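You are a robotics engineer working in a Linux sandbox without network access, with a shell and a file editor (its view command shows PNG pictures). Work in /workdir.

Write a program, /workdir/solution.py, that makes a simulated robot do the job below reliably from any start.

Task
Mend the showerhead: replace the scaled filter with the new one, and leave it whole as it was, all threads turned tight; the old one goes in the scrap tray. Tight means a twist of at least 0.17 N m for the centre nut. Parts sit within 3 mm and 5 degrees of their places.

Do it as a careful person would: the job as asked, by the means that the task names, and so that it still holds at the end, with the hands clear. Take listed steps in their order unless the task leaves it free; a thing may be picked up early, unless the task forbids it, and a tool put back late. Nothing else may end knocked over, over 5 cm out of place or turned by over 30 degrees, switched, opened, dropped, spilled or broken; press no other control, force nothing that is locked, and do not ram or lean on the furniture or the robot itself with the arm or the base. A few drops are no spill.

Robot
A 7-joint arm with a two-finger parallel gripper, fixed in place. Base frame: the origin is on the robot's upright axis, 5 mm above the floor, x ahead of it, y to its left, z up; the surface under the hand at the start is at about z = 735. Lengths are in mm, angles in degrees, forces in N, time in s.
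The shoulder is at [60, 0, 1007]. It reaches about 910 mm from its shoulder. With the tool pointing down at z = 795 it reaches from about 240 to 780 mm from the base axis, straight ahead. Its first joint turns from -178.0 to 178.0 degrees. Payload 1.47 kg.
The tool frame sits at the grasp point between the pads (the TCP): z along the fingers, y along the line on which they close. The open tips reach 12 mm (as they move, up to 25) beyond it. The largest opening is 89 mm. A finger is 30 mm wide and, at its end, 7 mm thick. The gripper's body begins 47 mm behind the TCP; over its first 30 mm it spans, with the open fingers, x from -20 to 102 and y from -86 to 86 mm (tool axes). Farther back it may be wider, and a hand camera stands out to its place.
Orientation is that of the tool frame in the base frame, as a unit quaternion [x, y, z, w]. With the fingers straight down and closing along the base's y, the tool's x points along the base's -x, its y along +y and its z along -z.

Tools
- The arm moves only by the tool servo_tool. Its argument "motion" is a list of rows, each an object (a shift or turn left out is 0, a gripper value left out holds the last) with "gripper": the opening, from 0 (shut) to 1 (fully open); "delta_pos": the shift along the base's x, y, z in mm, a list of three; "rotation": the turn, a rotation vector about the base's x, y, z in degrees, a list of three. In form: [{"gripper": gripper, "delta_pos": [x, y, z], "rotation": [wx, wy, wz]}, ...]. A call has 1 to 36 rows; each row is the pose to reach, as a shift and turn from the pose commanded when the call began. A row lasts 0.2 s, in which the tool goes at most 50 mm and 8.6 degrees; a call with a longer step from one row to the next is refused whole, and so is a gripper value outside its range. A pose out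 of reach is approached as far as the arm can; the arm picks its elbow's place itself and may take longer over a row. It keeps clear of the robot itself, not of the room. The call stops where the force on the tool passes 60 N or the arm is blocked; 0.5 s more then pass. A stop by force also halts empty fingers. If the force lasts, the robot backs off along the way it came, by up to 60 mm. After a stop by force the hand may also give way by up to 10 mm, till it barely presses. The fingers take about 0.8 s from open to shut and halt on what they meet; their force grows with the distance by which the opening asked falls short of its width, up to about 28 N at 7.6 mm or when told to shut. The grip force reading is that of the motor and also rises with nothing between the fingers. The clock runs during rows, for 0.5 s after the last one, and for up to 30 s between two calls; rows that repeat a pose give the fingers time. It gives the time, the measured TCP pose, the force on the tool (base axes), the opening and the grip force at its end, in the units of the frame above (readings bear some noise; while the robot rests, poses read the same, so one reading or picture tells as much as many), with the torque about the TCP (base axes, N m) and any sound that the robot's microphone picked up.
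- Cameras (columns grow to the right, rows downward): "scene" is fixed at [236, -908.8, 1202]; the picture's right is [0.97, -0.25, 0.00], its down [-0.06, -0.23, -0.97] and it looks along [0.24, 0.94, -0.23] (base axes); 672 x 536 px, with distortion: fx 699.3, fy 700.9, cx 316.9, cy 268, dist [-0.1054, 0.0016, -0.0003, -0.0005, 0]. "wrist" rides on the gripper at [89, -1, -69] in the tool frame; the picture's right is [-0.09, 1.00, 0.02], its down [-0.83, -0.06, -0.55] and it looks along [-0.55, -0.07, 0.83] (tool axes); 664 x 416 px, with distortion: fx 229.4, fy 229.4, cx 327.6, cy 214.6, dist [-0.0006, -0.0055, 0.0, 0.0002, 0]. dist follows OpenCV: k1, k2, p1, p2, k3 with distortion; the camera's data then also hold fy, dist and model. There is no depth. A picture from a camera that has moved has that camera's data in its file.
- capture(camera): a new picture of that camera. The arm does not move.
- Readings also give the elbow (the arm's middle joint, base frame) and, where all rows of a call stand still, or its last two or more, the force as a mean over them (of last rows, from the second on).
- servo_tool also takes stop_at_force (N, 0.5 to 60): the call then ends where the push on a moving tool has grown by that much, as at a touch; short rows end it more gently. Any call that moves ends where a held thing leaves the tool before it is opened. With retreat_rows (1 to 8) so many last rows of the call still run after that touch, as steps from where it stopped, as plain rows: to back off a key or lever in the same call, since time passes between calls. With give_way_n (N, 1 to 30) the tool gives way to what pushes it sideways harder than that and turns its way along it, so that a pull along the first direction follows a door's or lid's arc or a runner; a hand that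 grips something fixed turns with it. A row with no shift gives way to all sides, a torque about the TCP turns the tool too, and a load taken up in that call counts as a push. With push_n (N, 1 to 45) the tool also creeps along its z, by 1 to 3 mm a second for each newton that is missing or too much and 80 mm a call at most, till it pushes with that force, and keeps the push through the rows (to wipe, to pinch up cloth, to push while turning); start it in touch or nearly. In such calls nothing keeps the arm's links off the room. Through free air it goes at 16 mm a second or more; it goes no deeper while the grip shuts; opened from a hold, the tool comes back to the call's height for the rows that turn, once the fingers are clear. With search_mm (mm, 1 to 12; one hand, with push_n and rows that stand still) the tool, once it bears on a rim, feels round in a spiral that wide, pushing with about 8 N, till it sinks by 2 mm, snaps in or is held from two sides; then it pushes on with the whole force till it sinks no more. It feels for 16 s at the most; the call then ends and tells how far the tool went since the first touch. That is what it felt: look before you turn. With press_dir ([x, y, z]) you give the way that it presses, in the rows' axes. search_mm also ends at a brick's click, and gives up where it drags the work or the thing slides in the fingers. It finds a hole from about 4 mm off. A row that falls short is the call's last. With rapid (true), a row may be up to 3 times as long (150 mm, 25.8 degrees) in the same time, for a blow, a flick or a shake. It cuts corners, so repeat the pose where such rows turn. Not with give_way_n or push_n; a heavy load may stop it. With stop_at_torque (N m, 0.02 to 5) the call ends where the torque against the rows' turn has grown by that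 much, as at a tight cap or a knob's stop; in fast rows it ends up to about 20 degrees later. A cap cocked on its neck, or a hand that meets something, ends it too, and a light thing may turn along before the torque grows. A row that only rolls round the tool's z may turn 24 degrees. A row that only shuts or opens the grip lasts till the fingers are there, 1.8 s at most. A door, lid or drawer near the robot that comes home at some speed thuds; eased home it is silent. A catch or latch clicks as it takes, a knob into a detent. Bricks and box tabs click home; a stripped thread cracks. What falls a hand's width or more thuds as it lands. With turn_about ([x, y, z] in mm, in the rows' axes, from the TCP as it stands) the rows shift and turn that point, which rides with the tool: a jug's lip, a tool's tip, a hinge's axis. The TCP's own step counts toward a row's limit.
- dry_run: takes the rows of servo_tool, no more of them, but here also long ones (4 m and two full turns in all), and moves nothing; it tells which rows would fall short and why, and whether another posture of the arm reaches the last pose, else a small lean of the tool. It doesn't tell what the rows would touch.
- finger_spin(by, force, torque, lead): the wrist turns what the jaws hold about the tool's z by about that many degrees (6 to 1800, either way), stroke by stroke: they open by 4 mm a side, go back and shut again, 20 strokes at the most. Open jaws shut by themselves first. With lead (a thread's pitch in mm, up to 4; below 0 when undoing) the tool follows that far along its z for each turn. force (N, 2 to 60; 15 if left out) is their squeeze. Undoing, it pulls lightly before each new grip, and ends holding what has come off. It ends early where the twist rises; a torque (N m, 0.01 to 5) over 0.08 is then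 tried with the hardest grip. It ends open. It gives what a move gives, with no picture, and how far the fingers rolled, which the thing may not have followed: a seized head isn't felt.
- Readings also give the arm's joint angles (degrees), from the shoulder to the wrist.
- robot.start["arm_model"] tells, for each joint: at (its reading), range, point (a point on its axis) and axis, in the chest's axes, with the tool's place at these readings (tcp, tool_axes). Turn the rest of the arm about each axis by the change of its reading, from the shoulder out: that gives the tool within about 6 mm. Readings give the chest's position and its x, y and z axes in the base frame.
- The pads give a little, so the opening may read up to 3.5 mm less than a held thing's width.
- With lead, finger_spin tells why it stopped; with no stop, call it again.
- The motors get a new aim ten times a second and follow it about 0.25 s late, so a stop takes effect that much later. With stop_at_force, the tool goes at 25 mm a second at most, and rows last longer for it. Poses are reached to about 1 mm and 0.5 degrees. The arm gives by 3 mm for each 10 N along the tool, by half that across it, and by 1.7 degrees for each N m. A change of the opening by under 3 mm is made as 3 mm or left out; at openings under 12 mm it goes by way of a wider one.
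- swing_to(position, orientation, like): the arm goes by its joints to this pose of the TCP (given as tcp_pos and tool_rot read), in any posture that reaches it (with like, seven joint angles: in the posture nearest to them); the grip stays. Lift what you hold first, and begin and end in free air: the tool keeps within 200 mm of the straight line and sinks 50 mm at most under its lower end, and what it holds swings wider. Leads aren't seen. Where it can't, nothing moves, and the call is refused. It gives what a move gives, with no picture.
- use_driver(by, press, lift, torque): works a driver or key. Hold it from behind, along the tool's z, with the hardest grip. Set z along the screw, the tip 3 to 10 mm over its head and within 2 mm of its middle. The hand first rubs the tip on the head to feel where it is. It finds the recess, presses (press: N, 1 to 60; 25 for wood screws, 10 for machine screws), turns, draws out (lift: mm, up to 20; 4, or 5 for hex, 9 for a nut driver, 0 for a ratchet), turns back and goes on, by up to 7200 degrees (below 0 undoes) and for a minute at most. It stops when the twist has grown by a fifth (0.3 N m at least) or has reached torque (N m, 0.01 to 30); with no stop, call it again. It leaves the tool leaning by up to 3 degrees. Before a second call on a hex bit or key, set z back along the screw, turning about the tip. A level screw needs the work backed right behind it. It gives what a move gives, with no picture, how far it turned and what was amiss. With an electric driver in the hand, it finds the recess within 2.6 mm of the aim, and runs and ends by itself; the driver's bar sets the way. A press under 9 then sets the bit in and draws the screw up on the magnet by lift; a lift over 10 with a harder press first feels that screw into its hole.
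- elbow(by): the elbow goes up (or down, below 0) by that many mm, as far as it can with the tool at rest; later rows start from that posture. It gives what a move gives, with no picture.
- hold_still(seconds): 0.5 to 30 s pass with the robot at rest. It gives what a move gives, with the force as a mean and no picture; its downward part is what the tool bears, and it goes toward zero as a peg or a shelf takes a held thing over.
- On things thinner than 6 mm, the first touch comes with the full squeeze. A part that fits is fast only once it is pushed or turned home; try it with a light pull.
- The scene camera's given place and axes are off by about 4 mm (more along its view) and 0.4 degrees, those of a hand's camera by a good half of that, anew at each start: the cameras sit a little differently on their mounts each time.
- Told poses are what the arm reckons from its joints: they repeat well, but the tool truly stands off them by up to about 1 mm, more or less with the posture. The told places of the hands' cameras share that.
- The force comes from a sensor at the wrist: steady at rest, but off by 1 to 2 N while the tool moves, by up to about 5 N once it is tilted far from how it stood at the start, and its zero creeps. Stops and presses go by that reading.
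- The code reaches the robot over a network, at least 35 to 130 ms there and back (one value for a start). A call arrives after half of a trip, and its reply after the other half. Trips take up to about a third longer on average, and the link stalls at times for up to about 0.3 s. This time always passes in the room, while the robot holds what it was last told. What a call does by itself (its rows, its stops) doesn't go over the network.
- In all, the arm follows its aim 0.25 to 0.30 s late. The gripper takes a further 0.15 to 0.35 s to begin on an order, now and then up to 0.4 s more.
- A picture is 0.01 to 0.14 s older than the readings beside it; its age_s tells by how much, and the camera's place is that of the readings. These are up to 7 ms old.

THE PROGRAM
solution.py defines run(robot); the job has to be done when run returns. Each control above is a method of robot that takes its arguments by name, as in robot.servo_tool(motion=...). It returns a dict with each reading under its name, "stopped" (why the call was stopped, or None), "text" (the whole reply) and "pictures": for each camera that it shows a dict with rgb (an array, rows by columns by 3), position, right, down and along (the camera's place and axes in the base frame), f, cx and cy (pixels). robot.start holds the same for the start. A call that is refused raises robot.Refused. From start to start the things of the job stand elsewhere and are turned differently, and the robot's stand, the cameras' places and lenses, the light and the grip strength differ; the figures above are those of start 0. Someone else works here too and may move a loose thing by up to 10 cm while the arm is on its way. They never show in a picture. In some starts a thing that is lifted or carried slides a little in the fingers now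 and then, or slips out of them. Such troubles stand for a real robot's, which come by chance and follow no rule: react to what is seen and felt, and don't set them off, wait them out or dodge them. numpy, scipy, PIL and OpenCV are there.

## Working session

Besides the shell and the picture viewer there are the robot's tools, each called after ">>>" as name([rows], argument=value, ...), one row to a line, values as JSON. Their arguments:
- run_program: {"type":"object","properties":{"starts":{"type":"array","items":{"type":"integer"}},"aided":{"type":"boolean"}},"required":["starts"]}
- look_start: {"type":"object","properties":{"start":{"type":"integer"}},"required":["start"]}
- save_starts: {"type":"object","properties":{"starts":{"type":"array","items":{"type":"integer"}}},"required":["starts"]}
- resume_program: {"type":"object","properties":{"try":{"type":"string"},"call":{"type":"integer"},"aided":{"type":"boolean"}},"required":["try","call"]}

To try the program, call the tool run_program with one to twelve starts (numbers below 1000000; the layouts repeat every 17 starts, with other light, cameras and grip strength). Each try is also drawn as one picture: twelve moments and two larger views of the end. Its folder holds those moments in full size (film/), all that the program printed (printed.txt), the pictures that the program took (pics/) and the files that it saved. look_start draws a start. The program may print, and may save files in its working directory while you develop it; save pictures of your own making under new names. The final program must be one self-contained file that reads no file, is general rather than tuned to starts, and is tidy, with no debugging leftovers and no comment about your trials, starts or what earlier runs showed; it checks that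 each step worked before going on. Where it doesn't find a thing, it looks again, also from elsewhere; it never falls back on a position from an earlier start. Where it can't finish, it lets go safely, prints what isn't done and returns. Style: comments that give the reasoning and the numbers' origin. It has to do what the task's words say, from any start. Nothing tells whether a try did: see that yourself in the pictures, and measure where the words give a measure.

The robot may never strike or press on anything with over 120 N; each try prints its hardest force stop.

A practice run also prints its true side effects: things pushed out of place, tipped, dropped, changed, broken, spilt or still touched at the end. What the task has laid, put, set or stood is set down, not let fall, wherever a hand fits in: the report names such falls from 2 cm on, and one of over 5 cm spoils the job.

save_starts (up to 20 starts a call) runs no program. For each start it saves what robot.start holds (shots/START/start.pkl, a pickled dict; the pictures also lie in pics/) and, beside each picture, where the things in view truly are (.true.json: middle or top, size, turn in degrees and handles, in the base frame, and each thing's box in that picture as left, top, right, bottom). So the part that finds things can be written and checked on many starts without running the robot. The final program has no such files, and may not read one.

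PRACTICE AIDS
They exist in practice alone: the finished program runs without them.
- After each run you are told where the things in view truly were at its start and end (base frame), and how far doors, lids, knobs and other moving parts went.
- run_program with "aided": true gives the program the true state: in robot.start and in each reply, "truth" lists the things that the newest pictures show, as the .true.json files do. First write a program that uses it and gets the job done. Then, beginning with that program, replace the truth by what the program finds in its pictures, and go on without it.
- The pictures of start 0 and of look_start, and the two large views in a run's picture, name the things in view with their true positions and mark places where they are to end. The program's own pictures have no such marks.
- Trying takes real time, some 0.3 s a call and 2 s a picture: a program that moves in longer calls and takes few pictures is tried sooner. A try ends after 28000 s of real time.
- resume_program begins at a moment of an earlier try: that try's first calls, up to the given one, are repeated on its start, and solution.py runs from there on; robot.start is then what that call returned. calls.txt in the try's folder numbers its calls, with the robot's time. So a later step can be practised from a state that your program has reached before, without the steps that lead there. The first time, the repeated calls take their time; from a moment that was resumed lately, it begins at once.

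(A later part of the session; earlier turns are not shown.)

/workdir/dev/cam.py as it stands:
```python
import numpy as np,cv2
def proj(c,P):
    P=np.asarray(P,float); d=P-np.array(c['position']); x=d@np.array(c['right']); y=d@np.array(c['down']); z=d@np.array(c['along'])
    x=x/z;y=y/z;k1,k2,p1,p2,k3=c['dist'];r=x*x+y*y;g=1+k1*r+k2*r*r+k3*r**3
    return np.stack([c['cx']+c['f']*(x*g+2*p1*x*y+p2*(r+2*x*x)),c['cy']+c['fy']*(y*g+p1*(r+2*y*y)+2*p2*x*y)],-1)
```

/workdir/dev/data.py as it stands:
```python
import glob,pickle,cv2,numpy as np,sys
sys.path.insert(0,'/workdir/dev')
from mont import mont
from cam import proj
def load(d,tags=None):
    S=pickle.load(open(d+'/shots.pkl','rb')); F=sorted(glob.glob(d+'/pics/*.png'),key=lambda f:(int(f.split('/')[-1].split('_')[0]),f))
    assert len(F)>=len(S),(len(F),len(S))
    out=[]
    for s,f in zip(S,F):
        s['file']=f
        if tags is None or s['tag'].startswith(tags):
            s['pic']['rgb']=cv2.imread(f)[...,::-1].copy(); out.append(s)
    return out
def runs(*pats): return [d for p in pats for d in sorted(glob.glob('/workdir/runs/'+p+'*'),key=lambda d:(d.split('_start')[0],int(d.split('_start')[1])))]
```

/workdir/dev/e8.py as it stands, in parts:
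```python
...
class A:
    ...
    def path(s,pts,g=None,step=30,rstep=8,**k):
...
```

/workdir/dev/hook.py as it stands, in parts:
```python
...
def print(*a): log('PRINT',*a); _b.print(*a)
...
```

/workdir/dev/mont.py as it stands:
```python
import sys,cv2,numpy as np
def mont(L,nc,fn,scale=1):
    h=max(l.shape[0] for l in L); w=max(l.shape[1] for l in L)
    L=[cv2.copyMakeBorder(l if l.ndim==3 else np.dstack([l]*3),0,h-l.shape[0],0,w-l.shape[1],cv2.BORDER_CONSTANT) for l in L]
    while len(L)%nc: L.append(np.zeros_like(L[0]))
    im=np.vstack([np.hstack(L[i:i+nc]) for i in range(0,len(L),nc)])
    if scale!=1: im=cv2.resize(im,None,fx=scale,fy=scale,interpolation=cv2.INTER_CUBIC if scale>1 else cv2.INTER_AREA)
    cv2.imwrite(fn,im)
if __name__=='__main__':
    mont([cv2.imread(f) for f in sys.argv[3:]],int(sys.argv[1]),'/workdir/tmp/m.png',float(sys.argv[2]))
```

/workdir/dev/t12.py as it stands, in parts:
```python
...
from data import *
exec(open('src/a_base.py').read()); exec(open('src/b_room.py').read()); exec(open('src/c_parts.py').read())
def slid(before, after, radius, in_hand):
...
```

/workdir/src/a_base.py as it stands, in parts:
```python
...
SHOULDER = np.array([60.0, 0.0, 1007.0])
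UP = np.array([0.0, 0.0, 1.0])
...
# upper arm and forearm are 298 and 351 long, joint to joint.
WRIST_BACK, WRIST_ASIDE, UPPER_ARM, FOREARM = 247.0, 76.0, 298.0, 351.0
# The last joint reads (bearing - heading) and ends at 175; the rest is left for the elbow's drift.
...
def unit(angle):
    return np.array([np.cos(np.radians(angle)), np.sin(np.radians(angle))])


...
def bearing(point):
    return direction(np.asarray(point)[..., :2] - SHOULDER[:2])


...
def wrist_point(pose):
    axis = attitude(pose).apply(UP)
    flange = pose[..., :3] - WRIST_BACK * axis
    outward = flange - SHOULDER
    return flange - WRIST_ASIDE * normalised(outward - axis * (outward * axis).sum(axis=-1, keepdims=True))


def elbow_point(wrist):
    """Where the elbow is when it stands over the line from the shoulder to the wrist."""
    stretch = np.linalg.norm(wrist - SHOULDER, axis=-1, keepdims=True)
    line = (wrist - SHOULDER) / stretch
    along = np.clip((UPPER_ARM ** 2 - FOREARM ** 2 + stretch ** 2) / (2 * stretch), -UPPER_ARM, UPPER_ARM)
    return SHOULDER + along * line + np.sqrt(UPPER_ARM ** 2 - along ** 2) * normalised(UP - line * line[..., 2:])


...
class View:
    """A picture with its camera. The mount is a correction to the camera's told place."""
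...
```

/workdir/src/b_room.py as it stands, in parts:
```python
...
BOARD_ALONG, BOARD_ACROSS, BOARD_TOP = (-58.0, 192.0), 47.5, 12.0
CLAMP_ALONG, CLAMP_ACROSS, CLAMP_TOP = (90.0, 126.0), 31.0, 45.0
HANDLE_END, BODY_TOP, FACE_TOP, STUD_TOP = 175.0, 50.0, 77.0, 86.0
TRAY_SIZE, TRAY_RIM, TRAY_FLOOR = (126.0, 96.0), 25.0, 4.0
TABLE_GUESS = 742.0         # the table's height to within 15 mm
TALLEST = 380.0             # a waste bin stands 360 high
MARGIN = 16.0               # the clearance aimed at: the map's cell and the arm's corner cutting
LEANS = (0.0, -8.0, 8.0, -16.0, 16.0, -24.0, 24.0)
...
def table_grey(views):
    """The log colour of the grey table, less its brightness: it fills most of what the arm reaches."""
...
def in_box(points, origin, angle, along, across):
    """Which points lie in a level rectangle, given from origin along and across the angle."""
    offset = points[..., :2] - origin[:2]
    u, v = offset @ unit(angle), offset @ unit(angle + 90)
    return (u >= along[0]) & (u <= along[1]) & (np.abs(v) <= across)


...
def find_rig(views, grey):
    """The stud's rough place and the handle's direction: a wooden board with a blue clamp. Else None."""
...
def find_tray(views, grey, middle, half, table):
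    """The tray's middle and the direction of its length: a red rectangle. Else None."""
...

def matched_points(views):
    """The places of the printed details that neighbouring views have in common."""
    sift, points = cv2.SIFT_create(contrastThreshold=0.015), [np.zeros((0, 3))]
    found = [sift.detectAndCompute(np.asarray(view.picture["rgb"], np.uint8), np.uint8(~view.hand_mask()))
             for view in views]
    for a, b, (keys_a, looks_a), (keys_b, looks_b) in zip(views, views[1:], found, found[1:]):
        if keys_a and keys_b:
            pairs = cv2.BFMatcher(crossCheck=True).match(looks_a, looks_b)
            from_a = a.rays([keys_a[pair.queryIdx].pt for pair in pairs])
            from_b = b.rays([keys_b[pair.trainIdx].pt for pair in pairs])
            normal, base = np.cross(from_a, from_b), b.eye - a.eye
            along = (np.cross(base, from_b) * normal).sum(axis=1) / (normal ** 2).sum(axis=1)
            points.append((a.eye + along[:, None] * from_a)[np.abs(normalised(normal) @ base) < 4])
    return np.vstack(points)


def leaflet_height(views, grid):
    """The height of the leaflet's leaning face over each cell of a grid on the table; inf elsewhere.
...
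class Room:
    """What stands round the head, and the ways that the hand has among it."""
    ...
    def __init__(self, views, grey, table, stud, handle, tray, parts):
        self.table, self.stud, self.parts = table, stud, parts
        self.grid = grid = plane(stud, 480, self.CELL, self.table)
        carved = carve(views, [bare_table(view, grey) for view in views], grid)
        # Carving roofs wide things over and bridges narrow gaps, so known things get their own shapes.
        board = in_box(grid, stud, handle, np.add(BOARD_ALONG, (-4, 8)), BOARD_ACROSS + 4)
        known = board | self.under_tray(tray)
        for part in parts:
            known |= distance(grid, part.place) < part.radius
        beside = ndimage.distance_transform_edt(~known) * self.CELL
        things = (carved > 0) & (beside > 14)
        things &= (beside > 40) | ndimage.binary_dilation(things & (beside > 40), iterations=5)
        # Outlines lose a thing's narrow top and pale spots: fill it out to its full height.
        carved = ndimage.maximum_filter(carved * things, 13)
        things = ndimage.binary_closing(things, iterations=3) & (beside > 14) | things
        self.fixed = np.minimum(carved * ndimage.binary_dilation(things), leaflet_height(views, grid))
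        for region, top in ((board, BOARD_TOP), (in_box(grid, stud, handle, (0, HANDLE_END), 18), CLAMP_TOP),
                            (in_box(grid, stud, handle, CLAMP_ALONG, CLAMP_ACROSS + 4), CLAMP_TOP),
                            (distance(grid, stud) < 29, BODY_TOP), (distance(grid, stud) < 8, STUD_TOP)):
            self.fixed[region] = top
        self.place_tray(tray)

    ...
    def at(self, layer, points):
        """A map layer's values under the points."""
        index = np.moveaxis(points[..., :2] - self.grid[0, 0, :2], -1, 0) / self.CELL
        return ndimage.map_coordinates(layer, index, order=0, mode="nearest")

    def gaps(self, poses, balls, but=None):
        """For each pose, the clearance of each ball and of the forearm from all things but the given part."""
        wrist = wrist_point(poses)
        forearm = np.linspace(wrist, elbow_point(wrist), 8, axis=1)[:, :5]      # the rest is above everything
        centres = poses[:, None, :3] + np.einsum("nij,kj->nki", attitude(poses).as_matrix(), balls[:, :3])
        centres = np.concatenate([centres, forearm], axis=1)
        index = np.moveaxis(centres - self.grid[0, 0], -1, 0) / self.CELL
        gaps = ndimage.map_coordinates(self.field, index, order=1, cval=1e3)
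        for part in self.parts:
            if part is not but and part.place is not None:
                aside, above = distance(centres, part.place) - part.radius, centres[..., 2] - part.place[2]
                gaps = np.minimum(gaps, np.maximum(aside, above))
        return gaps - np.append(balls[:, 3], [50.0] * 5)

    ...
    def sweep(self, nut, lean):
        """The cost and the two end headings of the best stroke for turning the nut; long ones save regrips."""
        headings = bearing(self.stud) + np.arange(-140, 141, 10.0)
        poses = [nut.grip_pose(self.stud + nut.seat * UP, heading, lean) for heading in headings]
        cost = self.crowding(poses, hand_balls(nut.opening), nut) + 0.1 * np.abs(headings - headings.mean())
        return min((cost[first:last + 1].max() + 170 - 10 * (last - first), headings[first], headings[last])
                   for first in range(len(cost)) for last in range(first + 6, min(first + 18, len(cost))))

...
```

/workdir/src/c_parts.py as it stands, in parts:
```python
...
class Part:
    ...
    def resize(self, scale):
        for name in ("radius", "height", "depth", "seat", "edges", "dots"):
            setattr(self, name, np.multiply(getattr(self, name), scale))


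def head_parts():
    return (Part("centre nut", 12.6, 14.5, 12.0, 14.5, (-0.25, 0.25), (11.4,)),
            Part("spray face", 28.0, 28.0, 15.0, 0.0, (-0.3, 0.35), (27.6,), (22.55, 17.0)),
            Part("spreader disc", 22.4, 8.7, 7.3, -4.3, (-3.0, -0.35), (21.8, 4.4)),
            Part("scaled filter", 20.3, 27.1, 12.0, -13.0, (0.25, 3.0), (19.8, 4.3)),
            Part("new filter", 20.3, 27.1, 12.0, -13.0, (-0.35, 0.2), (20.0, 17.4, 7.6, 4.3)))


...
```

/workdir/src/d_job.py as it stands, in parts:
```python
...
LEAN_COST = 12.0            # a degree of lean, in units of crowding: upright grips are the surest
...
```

```bash
cd /workdir; python3 - <<'EOF'
import json,glob,collections,numpy as np
T=collections.defaultdict(list)
for d in glob.glob('/workdir/shots/*'):
    seen={}
    for f in glob.glob(d+'/**/*.true.json',recursive=True):
        j=json.load(open(f)); 
        for t in (j if isinstance(j,list) else j.get('things',[])): seen[t['name']]=t
    if 'spray face' not in seen: continue
    s=np.array(seen['spray face']['centre'][:2])
    for n,t in seen.items(): T[n].append((*t['size'],np.linalg.norm(np.array(t['centre'][:2])-[60,0]),np.linalg.norm(np.array(t['centre'][:2])-s)))
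np.set_printoptions(precision=0,suppress=True)
for n,v in T.items(): v=np.array(v); print(n,len(v),v.min(0),v.max(0))
EOF
sed -n 1,36p src/b_room.py | tail -24; grep -n -B9 -A8 -m2 'PRINT' runs/017_start26/mycalls.txt | grep -v hold | cut -c1-220
```

```text
def ramp(value, low, high):
    return np.clip((value - low) / (high - low), 0, 1)


def table_grey(views):
    """The log colour of the grey table, less its brightness: it fills most of what the arm reaches."""
    grid = plane(SHOULDER, 800, 10, TABLE_GUESS)
    span = np.linalg.norm(grid[..., :2] - SHOULDER[:2], axis=-1)
    zone = (span > 400) & (span < 750) & (grid[..., 0] > 330)
    colours = np.vstack([view.sample(grid, np.where(view.hand_mask()[..., None], np.nan, view.log))[zone]
                         for view in views])
    return np.nanmedian(colours - colours.mean(axis=1, keepdims=True), axis=0)


def tints(view, grey):
    """Per pixel, how much it looks like wood, the clamp's blue and the tray's red; NaN on the hand."""
    log = cv2.GaussianBlur(view.log, (0, 0), 0.8) - grey
    red, blue = log[..., 0] - log[..., 1], log[..., 2] - log[..., 1]
    wood = ramp(red - blue, 0.2, 0.4) * ramp(red + blue, 0.35, 0.15) * ramp(red, 0.03, 0.12)
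    layers = np.dstack([wood, ramp(blue - red, 0.15, 0.35), ramp(red, 0.3, 0.5) * ramp(red + blue, 0.15, 0.35)])
    layers[view.hand_mask()] = np.nan
    return layers.astype(np.float32)

346-348 serv travel/set_down 515.8 (([307.5,520.6,962.9,77.,24.]),([0.2,-0.1,0.4])) F [0.4, 0.0, -0.7] Tz 0.04 o 56.3 j3 -4.2
347-349 serv travel/set_down 520.8 (([250.8,535.7,806.9,208.9,24.]),([0.4,0.6,0.4])) F [-0.4, -0.1, -0.7] Tz 0.02 o 56.3 j3 7.2
348-350 serv feel/set_down 523.0 (([250.8,535.7,777.9,208.9,24.]),([0.3,-0.1,-0.3])) F [-0.1, -0.2, -0.6] Tz 0.01 o 56.3 j3 7.5
349-351 serv feel/set_down 524.9 (([250.8,535.7,763.9,208.9,24.]),([0.4,-0.2,9.])) F [0.1, 0.2, -0.1] Tz 0.03 o 56.3 j3 7.6
350-352 serv grip/release 526.3 (([250.8,535.7,772.9,208.9,24.]),([0.4,-0.3,-0.])) F [-0.2, 0.1, -0.1] Tz 0.03 o 69.4 j3 7.6 mean force: [-0.09, 0.04, -0.28]
351-353 serv release/set_down 527.3 (([250.8,535.7,817.9,208.9,24.]),([0.5,-0.1,-0.4])) F [-0.2, -0.1, -1.3] Tz 0.01 o 69.4 j3 8.5
352-# release spray face [243.66 531.46 763.13] over table 0.98 over seat [-227.82   59.63  -49.6 ] in hand [ 3.85  0.   12.41] t 527.3
354-# fit_top pic32 sighted/park spray face [243.22 534.9  762.15] off [-0.44  3.45] k 1.000 s 0.21 true [244.0, 532.0, 763.0] tilt 0 yaw 175.0
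355:# PRINT Trying again: the spray face doesn't stand where it was put.
356-# choose_grip spray face [251.23 535.64 772.19  28.91 -24.  ] roll -41
357-356 serv grip/travel 529.8 (([250.8,535.7,817.9,208.9,24.]),([0.3,0.2,-0.2])) F [-0.2, 0.1, -0.4] Tz 0.02 o 73.6 j3 8.4 mean force: [0.02, -0.05, -0.36]
358-357 serv travel/approach 535.8 (([251.2,535.6,865.2,42.8,-20.3]),([0.3,-0.3,-0.5])) F [-0.1, -0.2, -0.7] Tz 0.01 o 73.6 j3 -17.3
359-358 serv travel/approach 537.2 (([251.2,535.6,817.2,28.9,-24.]),([-0.7,0.4,-0.1])) F [-0.1, -0.2, -0.3] Tz -0.01 o 73.6 j3 -18.5
361-# fit_top pic33 sighted/approach spray face [242.87 531.67 762.15] off [-0.79  0.21] k 1.000 s 0.69 true [244.0, 532.0, 763.0] tilt 0 yaw 175.0
362-361 serv take/move 539.2 (([250.4,535.8,795.7,28.9,-24.]),([0.5,0.5,0.9])) F [0.0, 0.2, 0.0] Tz 0.02 o 73.6 j3 -17.9
363-362 serv feel/take 541.4 (([250.4,535.8,772.2,28.9,-24.]),([-0.1,-0.1,-0.2])) F [0.1, -0.1, -0.6] Tz 0.01 o 73.6 j3 -17.3
--
455-# fit_top pic48 sighted/approach spreader disc [531.72 207.91 742.22] off [ 0.63 -0.02] k 1.000 s 0.61 true [531.0, 208.0, 743.0] tilt 0 yaw 42.0
456-446 serv take/move 684.7 (([529.9,198.7,777.5,-101.1,-24.]),([0.3,-0.5,1.1])) F [0.2, -0.4, -0.1] Tz 0.03 o 61.4 j3 -32.8
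457-447 serv feel/take 686.5 (([529.9,198.7,761.9,-101.1,-24.]),([0.4,0.3,0.2])) F [0.1, -0.4, -0.3] Tz 0.02 o 61.4 j3 -31.1
458-448 serv grip/take 688.4 (([529.9,198.7,761.9,-101.1,-24.]),([-0.1,0.,0.5])) F [0.2, -0.6, -0.7] Tz 0.03 o 44.8 j3 -31.2 mean force: [0.18, -0.43, -0.34]
460-# fit_top pic49 take/move spreader disc [532.51 211.77 742.22] off [0.79 3.85] k 1.000 s 0.30 true [531.0, 208.0, 743.0] tilt 0 yaw 42.0
461-451 serv grip/take 690.9 (([529.9,198.7,761.9,-101.1,-24.]),([-0.1,0.,0.5])) F [0.2, -0.4, -0.7] Tz 0.03 o 62.4 j3 -31.2 mean force: [0.27, -0.44, -0.68]
462-452 serv take/move 691.9 (([529.9,198.7,806.9,-101.1,-24.]),([-0.4,-0.1,-0.2])) F [0.3, -0.1, -0.4] Tz 0.04 o 62.4 j3 -34.7
464-# choose_grip spreader disc [ 529.91  198.67  761.94 -101.09  -24.  ] roll -124
465-453 serv travel/approach 693.3 (([529.9,198.7,806.9,-101.1,-24.]),([0.2,0.2,0.1])) F [0.6, -0.5, -0.6] Tz 0.06 o 62.4 j3 -34.6 mean force: [0.44, -0.39, -0.62]
467-# fit_top pic50 sighted/approach spreader disc [531.66 207.43 742.22] off [-0.06 -0.49] k 1.000 s 0.62 true [532.0, 208.0, 743.0] tilt 0 yaw 42.0
468-456 serv take/move 695.4 (([529.8,198.2,777.5,-101.1,-24.]),([0.9,0.3,1.4])) F [0.5, -0.9, -0.5] Tz 0.05 o 62.4 j3 -31.9
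469-457 serv feel/take 697.2 (([529.8,198.2,761.9,-101.1,-24.]),([-0.,-0.1,0.1])) F [0.2, -0.3, -0.6] Tz 0.03 o 62.4 j3 -30.2
470-458 serv grip/take 699.1 (([529.8,198.2,761.9,-101.1,-24.]),([-0.,-0.1,0.2])) F [0.2, -0.5, -0.5] Tz 0.03 o 44.5 j3 -30.2 mean force: [0.26, -0.43, -0.49]Traceback (most recent call last):
  File "<stdin>", line 10, in <module>
KeyError: 'centre'
```

```bash
cd /workdir && python3 - <<'EOF'
import json,glob,collections,numpy as np
T=collections.defaultdict(list)
for d in glob.glob('/workdir/shots/*'):
    seen={}
    for f in glob.glob(d+'/**/*.true.json',recursive=True):
        j=json.load(open(f)); 
        for t in (j if isinstance(j,list) else j.get('things',[])):
            if 'centre' in t: seen[t['name']]=t
    if 'spray face' not in seen: continue
    s=np.array(seen['spray face']['centre'][:2])
    for n,t in seen.items(): T[n].append((*t['size'],np.linalg.norm(np.array(t['centre'][:2])-[60,0]),np.linalg.norm(np.array(t['centre'][:2])-s)))
np.set_printoptions(precision=0,suppress=True)
for n,v in T.items(): v=np.array(v); print(n,len(v),v.min(0),v.max(0))
for n in T:
    if 'bin' in n or 'spray b' in n: print(n,sorted((round(v[4]),round(v[3])) for v in T[n])[:14])
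EOF
cat dev/t1.py; grep -n -B9 -A6 -m1 'PRINT' runs/017_start6/mycalls.txt | grep -v hold | cut -c1-250;  grep -n -B4 -A4 -m1 'PRINT' runs/017_start23/mycalls.txt | grep -v hold | cut -c1-250
```

```text
filter 77 [ 39.  39.  26. 420.  89.] [ 42.  42.  28. 736. 288.]
spray face 77 [ 54.  54.  27. 467.   0.] [ 58.  58.  29. 635.   0.]
centre nut 77 [ 24.  24.  14. 467.   0.] [ 26.  26.  15. 635.   0.]
shower gel bottle 10 [ 68.  44. 185. 365. 145.] [ 68.  44. 185. 489. 307.]
scrap tray 20 [122.  93.  23. 605. 270.] [128.  99.  25. 689. 314.]
brown bottle 9 [ 48.  48. 122. 398. 191.] [ 48.  48. 122. 570. 314.]
tumbler 22 [ 80.  78.  92. 353. 178.] [ 80.  78.  92. 635. 395.]
toilet roll 13 [112. 112.  98. 350. 172.] [112. 112.  98. 791. 529.]
spray bottle 5 [111.  58. 270. 354. 205.] [111.  58. 270. 417. 212.]
perforated bin 2 [202. 202. 360. 442. 195.] [202. 202. 360. 477. 401.]
junior shampoo bottle 8 [ 76.  47. 205. 347. 146.] [ 76.  47. 205. 446. 461.]
cream cleaner 2 [ 80.  48. 215. 374. 395.] [ 80.  48. 215. 374. 395.]
emptied perforated bin 2 [202. 202. 360. 690. 368.] [202. 202. 360. 784. 380.]
spray bottle [(205, 404), (205, 404), (208, 354), (211, 417), (212, 416)]
perforated bin [(195, 442), (401, 477)]
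emptied perforated bin [(368, 784), (380, 690)]
import sys,time; sys.path.insert(0,'/workdir/dev')
from data import *
for f in ('a_base','b_room','c_parts'): exec(open(f'/workdir/src/{f}.py').read())
np.set_printoptions(precision=0,suppress=True,linewidth=200)
def draw(R,t):
    im=cv2.applyColorMap(np.uint8(np.sqrt(R.heights/390)*255),cv2.COLORMAP_TURBO); im=cv2.resize(im,None,fx=2.5,fy=2.5,interpolation=cv2.INTER_NEAREST)
    for n,o in t.items():
        if 'centre' in o:
            p=(np.array(o['centre'][:2])-R.grid[0,0,:2])/6*2.5+1; cv2.polylines(im,[np.int32(cv2.boxPoints(((p[1],p[0]),(o['size'][1]/2.4,o['size'][0]/2.4),-o['yaw'])))],True,(255,255,255),1)
            if o['size'][2]>40: cv2.putText(im,n[:3]+'%d/%d'%(o['size'][2],R.at(R.heights,np.array([o['centre']]))[0]),(int(p[1])-25,int(p[0])),0,.4,(255,255,255))
    return im
L=[]
for d in runs(*sys.argv[1:]):
    S=[s for s in load(d,('survey',)) if s['cam']=='wrist'][:13]
    if not S: continue
    t=S[-1]['truth']; F=t['spray face']; T=t['filter']['foot_top_z'][0]; top=lambda n:np.r_[t[n]['centre'][:2],t[n]['foot_top_z'][1]]
    V=[View(s['pic'],s['state']) for s in S]; t0=time.time(); P=head_parts()
    grey=table_grey(V[:7]); c,ang=find_rig(V,grey)
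    s1,stud=spot(V,grey,P[1],c,60,TABLE_GUESS+FACE_TOP+np.arange(-21,22,3.))
    s3,nut=spot(V,grey,P[0],c,60,TABLE_GUESS+FACE_TOP+15+np.arange(-21,22,3.))
    s2,f=spot(V,grey,P[4],c,420,[stud[2]-FACE_TOP+27]); tray=find_tray(V,grey,stud,480,stud[2]-FACE_TOP)
    for p in P: p.place=stud+p.seat*UP
    P[4].place=f; R=Room(V,grey,stud,ang,tray,P)
    print(d[-11:],c-F['centre'][:2],wrapped(ang-F['yaw']),'face %.2f'%s1,stud-top('spray face'),'nut %.2f'%s3,nut-top('centre nut'),'filter %.2f'%s2,f-top('filter'),'tray',tray[0]-t['scrap']['top'],(tray[1]-t['scrap']['yaw']+90)%180-90,round(time.time()-t0,1))
    L.append(draw(R,t))
mont(L,4,'/workdir/tmp/m.png')
312-# fit_top pic48 sighted/approach spray face [ 333.96 -352.24  763.65] off [0.02 0.09] k 1.000 s 0.80 true [334.0, -352.0, 763.0] tilt 0 yaw -139.0
313-305 serv take/move 472.9 (([336.3,-354.1,795.,-38.6,-8.]),([-0.3,0.1,-0.])) F [0.3, 0.1, 0.4] Tz -0.01 o 72.5 j3 -19.2
314-306 serv feel/take 475.1 (([336.3,-354.1,771.9,-38.6,-8.]),([0.1,0.2,-0.1])) F [0.3, 0.2, 0.3] Tz -0.01 o 72.5 j3 -18.4
315-307 serv grip/take 477.0 (([336.3,-354.1,771.9,-38.6,-8.]),([0.1,0.2,0.])) F [0.4, 0.3, 0.6] Tz -0.01 o 55.7 j3 -18.4 mean force: [0.38, 0.18, 0.4]
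317-# fit_top pic49 take/move spray face [ 334.59 -352.58  763.65] off [ 0.63 -0.34] k 1.000 s 0.54 true [335.0, -352.0, 763.0] tilt 0 yaw -139.0
318-310 serv lift/take 479.6 (([336.3,-354.1,796.9,-38.6,-8.]),([0.7,0.4,0.4])) F [0.4, -0.2, -0.2] Tz -0.02 o 55.7 j3 -19.2
319-311 serv travel/line_up 481.8 (([510.1,-360.,874.7,-38.6,-8.]),([-97.7,3.8,-45.7])) F [0.6, -0.3, 0.3] Tz -0.02 o 40.5 j3 -16.9 stopped in row 8: the held thing left the tool; the commanded pose is now the measured one
320-312 serv check_held/travel 482.7 (([412.4,-356.2,859.,-38.6,-7.8]),([0.1,-0.1,0.3])) F [0.5, 0.1, 0.1] Tz -0.02 o 0.0 j3 -17.4
321:# PRINT Trying again: the spray face slipped out of the fingers.
322-# choose_grip spray face [ 410.09 -354.39  770.    -60.      0.  ] roll -15
323-313 serv grip/travel 484.3 (([412.4,-356.2,859.,-38.6,-7.8]),([0.3,0.1,0.2])) F [0.2, 0.1, 0.0] Tz -0.02 o 72.5 j3 -17.4 mean force: [0.41, 0.22, 0.06]
324-314 serv travel/approach 486.3 (([410.1,-354.4,815.,-60.,0.]),([-0.1,-0.2,0.8])) F [0.5, -0.3, -0.2] Tz -0.03 o 72.5 j3 -20.1
326-# fit_top pic50 sighted/approach spray face [ 416.49 -343.77  763.65] off [ 6.4  10.62] k 1.000 s 0.14 true [387.0, -359.0, 763.0] tilt 0 yaw -141.0
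327-317 serv grip/travel 488.9 (([410.1,-354.4,815.,-60.,0.]),([0.,-0.1,0.5])) F [0.4, 0.1, 0.1] Tz -0.03 o 88.8 j3 -20.0 mean force: [0.36, 0.05, 0.22]
202-# fit_top pic31 take/move spray face [ 507.61 -357.52  811.83] off [-0.24 -0.66] k 1.000 s 0.55 true [507.0, -358.0, 813.0] tilt 0 yaw -139.0
203-205 serv lift/take 316.0 (([507.8,-356.9,871.5,-38.6,0.]),([-0.5,0.2,-0.1])) F [0.3, -0.1, -0.2] Tz 0.0 o 45.1 j3 -10.9 stopped in row 7: the held thing left the tool; the commanded pose is now the measured one
204-206 serv check_held/lift 317.4 (([507.3,-356.7,901.4,-38.4,0.3]),([0.1,0.,0.2])) F [0.7, -0.1, 0.1] Tz 0.0 o 0.0 j3 -11.2
205:# PRINT Trying again: the spray face slipped out of the fingers.
206-# choose_grip spray face [ 507.77 -356.85  818.41   -0.      0.  ] roll 39
207-207 serv grip/travel 319.2 (([507.3,-356.7,901.4,-38.4,0.3]),([0.1,0.1,0.])) F [0.6, -0.3, 0.1] Tz 0.0 o 72.2 j3 -11.2 mean force: [0.65, -0.15, 0.09]
208-208 serv travel/approach 321.6 (([507.8,-356.8,863.4,-0.,0.]),([0.3,0.2,0.4])) F [0.4, -0.1, 0.0] Tz 0.0 o 72.2 j3 -4.8
```

```bash
cd /workdir && python3 - <<'EOF'
def sub(f,a,b):
    s=open(f).read(); assert s.count(a)==1,(f,a,s.count(a)); open(f,'w').write(s.replace(a,b))
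f='src/b_room.py'
sub(f,'''def matched_points(views):''','''def off_the_table(occupied, grid, stud):
    """The cells on the robot's side of the table's edge: the straight line at which bare table begins."""
    best, strip = (-1.0,), 12.0
    for angle in bearing(stud) + np.arange(-70, 71, 2.0):
        toward = (stud[:2] - grid[..., :2]) @ unit(angle)
        bins = np.clip(toward / strip, 0, 40).astype(int).ravel()
        filled = np.bincount(bins, occupied.ravel(), 41) / np.maximum(np.bincount(bins, None, 41), 1)
        for edge in range(16, 35):          # from 190 to 410 before the head
            step = filled[edge:edge + 2].mean() - filled[edge - 2:edge].mean()
            if step > best[0]:
                best = (step, toward > (edge - 1) * strip)
    return best[1]


def matched_points(views):''')
sub(f,'''        things = (carved > 0) & (beside > 14)
''','''        floor = off_the_table(carved > 0, grid, stud)
        things = (carved > 0) & (beside > 14) & ~floor
''')
sub(f,'''        self.fixed = np.minimum(carved * ndimage.binary_dilation(things), leaflet_height(views, grid))
        for region, top in ((board, BOARD_TOP), (in_box(grid, stud, handle, (0, HANDLE_END), 18), CLAMP_TOP),
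''','''        # A bin's grey bottom passes for table. Only a thing that wide can be taller than a bottle.
        hollow = ndimage.binary_fill_holes(things) & ~things & (beside > 40)
        labels, _ = ndimage.label(hollow)
        hollow &= np.bincount(labels.ravel())[labels] * self.CELL ** 2 < np.pi * BIN_RADIUS ** 2
        labels, _ = ndimage.label(ndimage.binary_dilation(things | hollow))
        wide = np.bincount(labels.ravel())[labels] * self.CELL ** 2 > np.pi * (0.8 * BIN_RADIUS) ** 2
        carved = np.minimum(np.where(hollow, TALLEST, carved), np.where(wide, TALLEST, TALLEST_BOTTLE))
        self.fixed = np.minimum(carved * (labels > 0), leaflet_height(views, grid))
        for region, top in ((floor, TRAY_RIM),          # a low kerb, so that nothing is set down there
                            (board, BOARD_TOP), (in_box(grid, stud, handle, (0, HANDLE_END), 18), CLAMP_TOP),
''')
sub(f,'''TALLEST = 380.0             # a waste bin stands 360 high
''','''TALLEST, BIN_RADIUS, TALLEST_BOTTLE = 365.0, 100.0, 275.0         # a waste bin's sizes and a spray bottle's
''')
sub(f,'''of each ball and of the forearm from''','''of each ball and of the arm from''')
sub(f,'''        forearm = np.linspace(wrist, elbow_point(wrist), 8, axis=1)[:, :5]      # the rest is above everything
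''','''        elbow = elbow_point(wrist)
        links = [np.linspace(wrist, elbow, 8, axis=1), np.linspace(elbow, SHOULDER, 7, axis=1)[:, 1:3]]
''')
sub(f,"np.concatenate([centres, forearm], axis=1)","np.concatenate([centres, *links], axis=1)")
sub(f,"[50.0] * 5)","[LINK_RADIUS] * 10)")
f='src/a_base.py'
sub(f,'''WRIST_BACK, WRIST_ASIDE, UPPER_ARM, FOREARM = 247.0, 76.0, 298.0, 351.0''','''WRIST_BACK, WRIST_ASIDE, UPPER_ARM, FOREARM, LINK_RADIUS = 247.0, 76.0, 298.0, 351.0, 50.0''')
EOF
cat > dev/t1.py <<'EOF'
import sys,time; sys.path.insert(0,'/workdir/dev')
from data import *
for f in ('a_base','b_room','c_parts','d_job'): exec(open(f'/workdir/src/{f}.py').read())
np.set_printoptions(precision=0,suppress=True,linewidth=200)
def draw(R,t,name=''):
    im=cv2.applyColorMap(np.uint8(np.sqrt(R.heights/390)*255),cv2.COLORMAP_TURBO); im=cv2.resize(im,None,fx=2,fy=2,interpolation=cv2.INTER_NEAREST)
    for n,o in t.items():
        if 'centre' in o:
            p=(np.array(o['centre'][:2])-R.grid[0,0,:2])/3+1; cv2.polylines(im,[np.int32(cv2.boxPoints(((p[1],p[0]),(o['size'][1]/3,o['size'][0]/3),-o['yaw'])))],True,(255,255,255),1)
            if o['size'][2]>40: cv2.putText(im,n[:3]+'%d/%d'%(o['size'][2],R.at(R.heights,np.array([o['centre']]))[0]),(int(p[1])-25,int(p[0])),0,.4,(255,255,255))
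    cv2.putText(im,name,(4,14),0,.5,(255,255,255))
    return im
def build(d):
    S=[s for s in load(d,('survey',)) if s['cam']=='wrist'][:13]
    if not S: return
    t=S[-1]['truth']; F=t['spray face']; T=t['filter']['foot_top_z'][0]; top=lambda n:np.r_[t[n]['centre'][:2],t[n]['foot_top_z'][1]]
    V=[View(s['pic'],s['state']) for s in S]; P=head_parts()
    grey=table_grey(V[:7]); c,ang=find_rig(V,grey); stud=top('spray face'); tray=find_tray(V,grey,stud,480,T)
    for p in P: p.place=stud+p.seat*UP
    P[4].place=top('filter'); return Room(V,grey,T,stud,ang,tray,P),t
if __name__=='__main__':
  L=[]
  for d in runs(*sys.argv[1:]):
    r=build(d)
    if not r: continue
    R,t=r; sw=[(R.sweep(R.parts[0],l),l) for l in LEANS]; b=min(sw,key=lambda s:s[0][0]+LEAN_COST*abs(s[1]))
    print(d[-11:],'lean',b[1],'cost %.0f'%b[0][0],np.array(b[0][1:])-bearing(R.stud),[round(s[0][0]) for s in sw] if b[1] else '')
    L.append(draw(R,t,d[-7:]))
  mont(L,5,'/workdir/tmp/m.png')
EOF
python3 dev/t1.py 015 016_start4 017
```

```text
/015_start0 lean 0.0 cost 12 [-120.   50.] 
/015_start2 lean 0.0 cost 34 [-140.   10.] 
/015_start4 lean 0.0 cost 50 [-140.   10.] 
/015_start6 lean 0.0 cost 9 [-90.  80.] 
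/015_start8 lean 0.0 cost 9 [-90.  80.] 
/015_start9 lean 0.0 cost 9 [-90.  80.] 
015_start12 lean 0.0 cost 9 [-90.  80.] 
015_start15 lean 0.0 cost 9 [-90.  80.] 
015_start23 lean 0.0 cost 9 [-90.  80.] 
015_start26 lean 0.0 cost 9 [-90.  80.] 
015_start33 lean -8.0 cost 10031 [-30.  30.] [11563, 10031, 12024, 12945, 12941, 14215, 14471]
015_start43 lean 0.0 cost 9 [-90.  80.] 
/016_start4 lean 0.0 cost 182 [-140.  -70.] 
/017_start4 lean 0.0 cost 82 [-100.    0.] 
/017_start6 lean 0.0 cost 9 [-90.  80.] 
017_start12 lean 0.0 cost 9 [-90.  80.] 
017_start23 lean 0.0 cost 9 [-90.  80.] 
017_start26 lean 0.0 cost 9 [-90.  80.] 
017_start33 lean -8.0 cost 9962 [-40.  30.] [11564, 9962, 12096, 13526, 13308, 17514, 17506]
```

View /workdir/tmp/m.png

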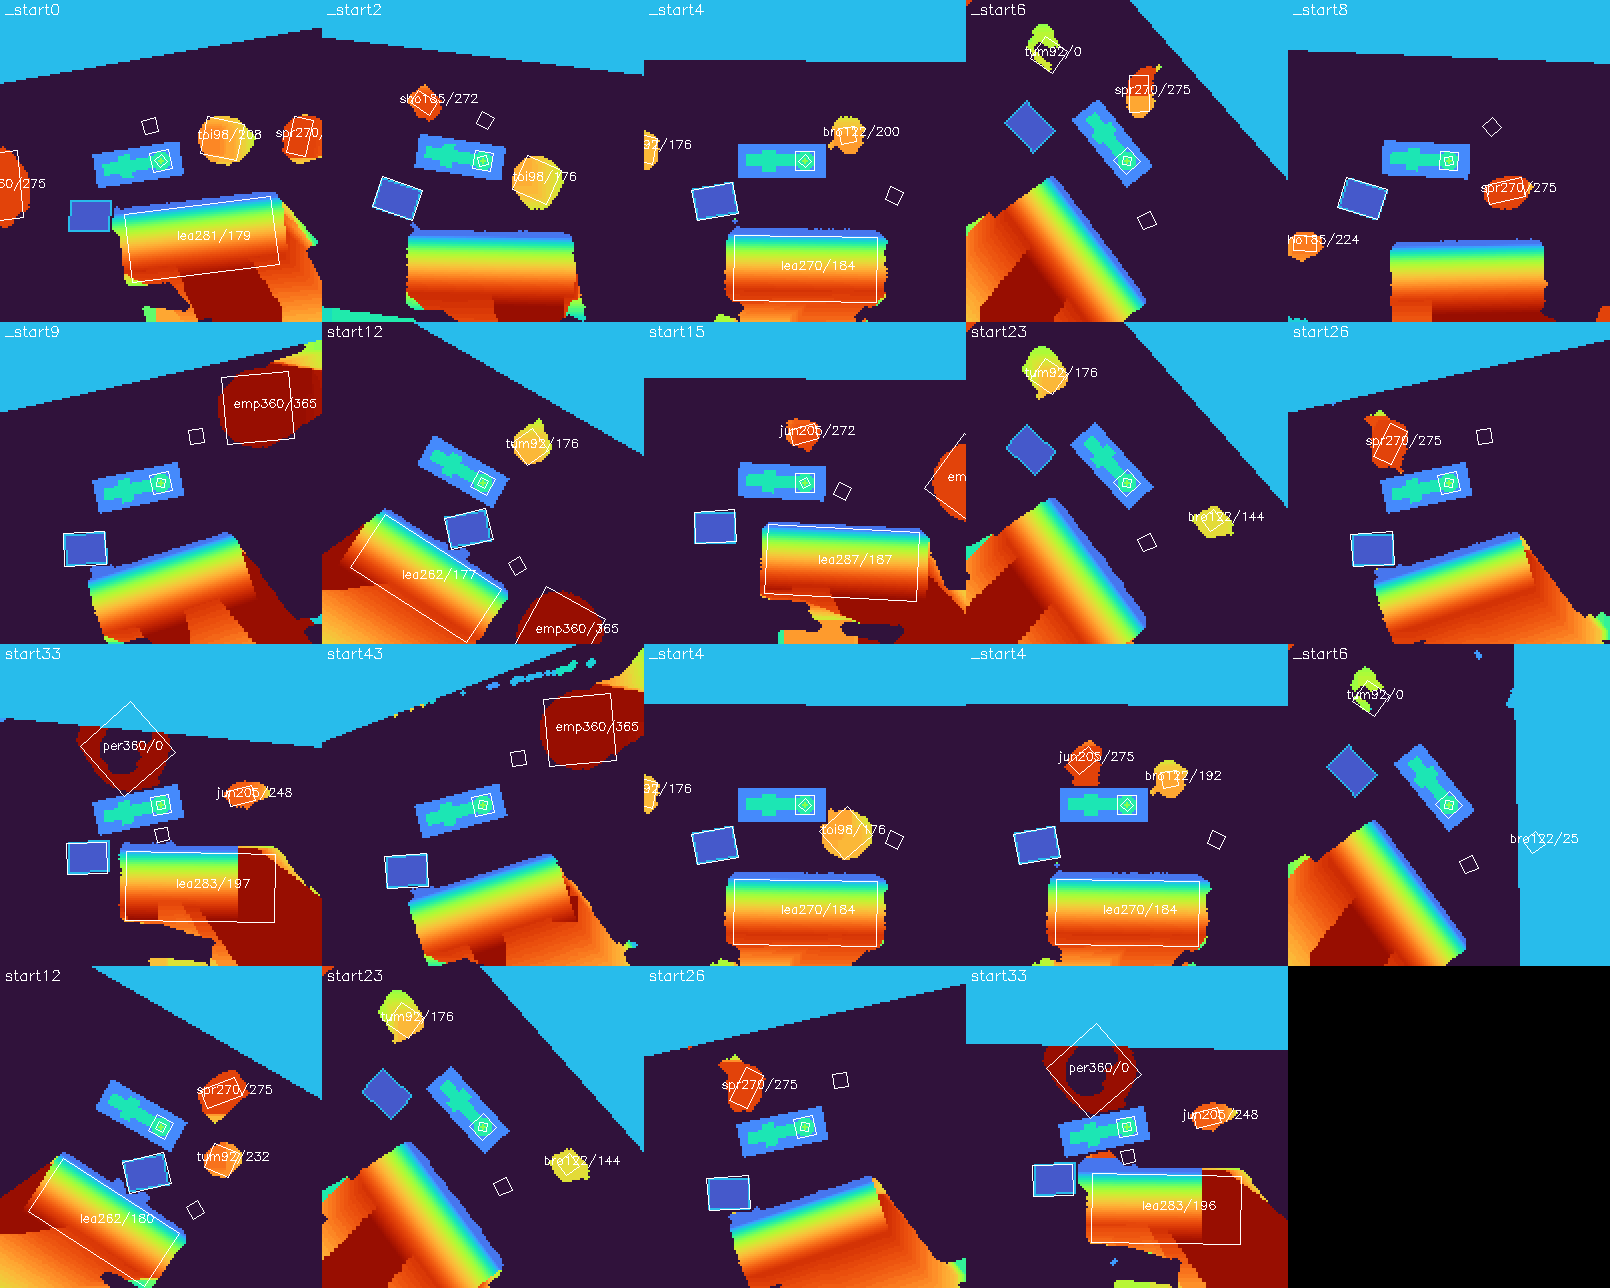

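```bash
cd /workdir && python3 - <<'EOF'
import pickle,numpy as np
np.set_printoptions(precision=2,suppress=True)
s=pickle.load(open('shots/0/start.pkl','rb')); m=s['arm_model']
J=m['joints'] if 'joints' in m else m
for j in J: print(j['range'],np.array(j['point']),np.array(j['axis']))
P=[np.array(j['point'],float) for j in J]; A=[np.array(j['axis'],float) for j in J]
S,E,W=P[1],P[3],P[5]
def foot(p,a,q): return p+a*((q-p)@a)
line=(W-S)/np.linalg.norm(W-S); out=E-foot(S,line,E); out/=np.linalg.norm(out)
for k in (2,4):
    d=foot(P[k],A[k],E)-E; print(k,np.linalg.norm(d),d@out,d@line)
EOF
```

```text
Traceback (most recent call last):
  File "<stdin>", line 5, in <module>
TypeError: string indices must be integers, not 'str'
```

View /workdir/runs/017_start12/film.png

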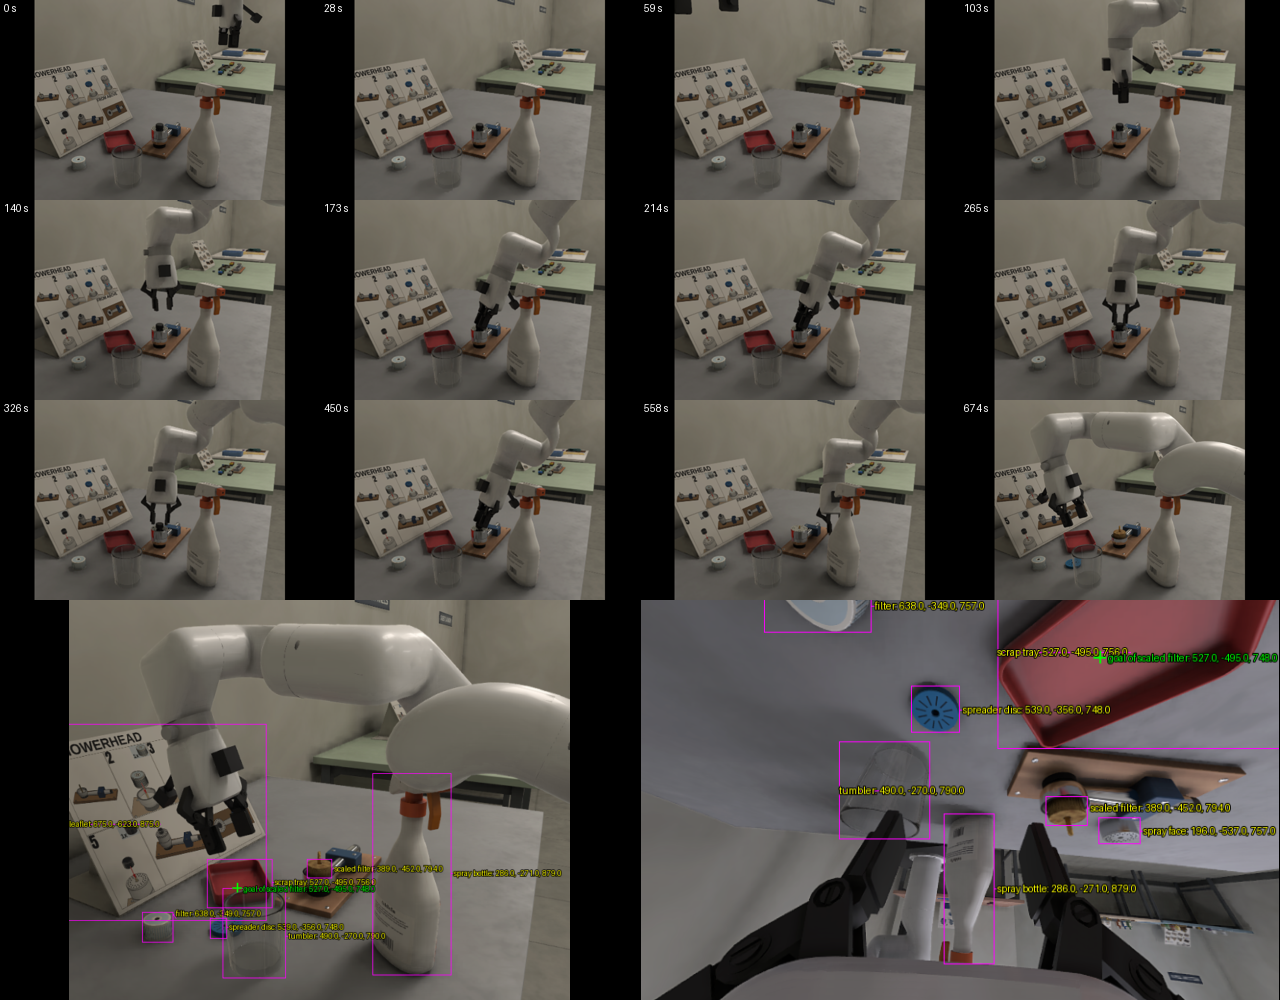

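```bash
cd /workdir && python3 - <<'EOF'
import pickle,numpy as np
np.set_printoptions(precision=2,suppress=True)
s=pickle.load(open('shots/0/start.pkl','rb')); m=s['arm_model']
while 'joints' not in m: m=list(m.values())[0]
J=m['joints']
print([j['range'] for j in J])
P=[np.array(j['point'],float) for j in J]; A=[np.array(j['axis'],float) for j in J]
S,E,W=P[1],P[3],P[5]
def foot(p,a,q): return p+a*((q-p)@a)
line=(W-S)/np.linalg.norm(W-S); out=E-foot(S,line,E); out/=np.linalg.norm(out)
for k in (2,4):
    d=foot(P[k],A[k],E)-E; print(k,np.linalg.norm(d),d@out,d@line)
st=pickle.load(open('runs/017_start12/shots.pkl','rb'))[35]['state']; print(st['elbow'],st['tcp_pos'],st['joint angles'])
exec(open('src/a_base.py').read())
for p in ([546.7,-359.3,817.1,-23.9,-24.],[547.2,-380.7,833.3,-24.1,-23.3],[529.9,-393.7,886.6,-29.1,-21.8]):
    w=wrist_point(np.array(p)); print(w,elbow_point(w),np.linalg.norm(w-SHOULDER))
EOF
grep -E '^43[3-7] ' runs/017_start12/calls.txt | cut -c1-300
```

```text
433 655.1 s servo_tool
434 656.1 s servo_tool
435 657.2 s hold_still
436 657.2 s capture
437 659.8 s servo_toolTraceback (most recent call last):
  File "<stdin>", line 4, in <module>
AttributeError: 'list' object has no attribute 'values'
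```

```bash
cd /workdir && python3 - <<'EOF'
import pickle,numpy as np
np.set_printoptions(precision=2,suppress=True)
s=pickle.load(open('shots/0/start.pkl','rb')); m=s['arm_model']
print(str(m)[:900])
st=pickle.load(open('runs/017_start12/shots.pkl','rb'))[35]['state']; print(st['elbow'],st['tcp_pos'],st['joint angles'])
exec(open('src/a_base.py').read())
for p in ([546.7,-359.3,817.1,-23.9,-24.],[547.2,-380.7,833.3,-24.1,-23.3],[529.9,-393.7,886.6,-29.1,-21.8]):
    w=wrist_point(np.array(p)); print(w,elbow_point(w),np.linalg.norm(w-SHOULDER))
EOF
```

```text
{'at': [66.57, -51.39, -45.27, 120.91, -34.15, 98.68, -151.48], 'range': [[-175.0, 175.0], [-116.0, 118.0], [-175.0, 175.0], [-3.0, 181.0], [-175.0, 175.0], [-95.0, 178.0], [-175.0, 175.0]], 'point': [[60.0, 0.0, 0.0], [60.0, 0.0, 0.0], [-31.1, -210.1, 182.8], [12.3, -203.8, 211.7], [322.1, -85.1, 326.9], [322.1, -85.1, 326.9], [388.9, -48.8, 230.0]], 'axis': [[0.0, 0.0, 1.0], [-0.9175, 0.3977, 0.0], [-0.3108, -0.717, 0.624], [-0.4695, 0.6866, 0.5551], [0.8687, 0.4716, 0.1514], [-0.4771, 0.8788, 0.0003], [0.0003, 0.0005, -1.0]], 'slides': [False, False, False, False, False, False, False], 'tcp': [389.0, -48.7, 80.2], 'tool_axes': [[-1.0, 0.0004, -0.0003], [0.0004, 1.0, 0.0005], [0.0003, 0.0005, -1.0]]}
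[296.0, -155.0, 1101.0] [546.9, -359.4, 816.6] [-32.2, 61.4, -5.6, 46.2, 0.0, 95.7, -12.0]
[ 582.88 -358.02 1072.98] [ 294.02 -160.24 1098.43] 637.1282707557442
[ 581.65 -376.71 1089.39] [ 298.5  -172.23 1054.49] 648.7056345912694
[ 556.43 -392.13 1143.66] [ 283.86 -176.83 1093.16] 647.2135548282943
```

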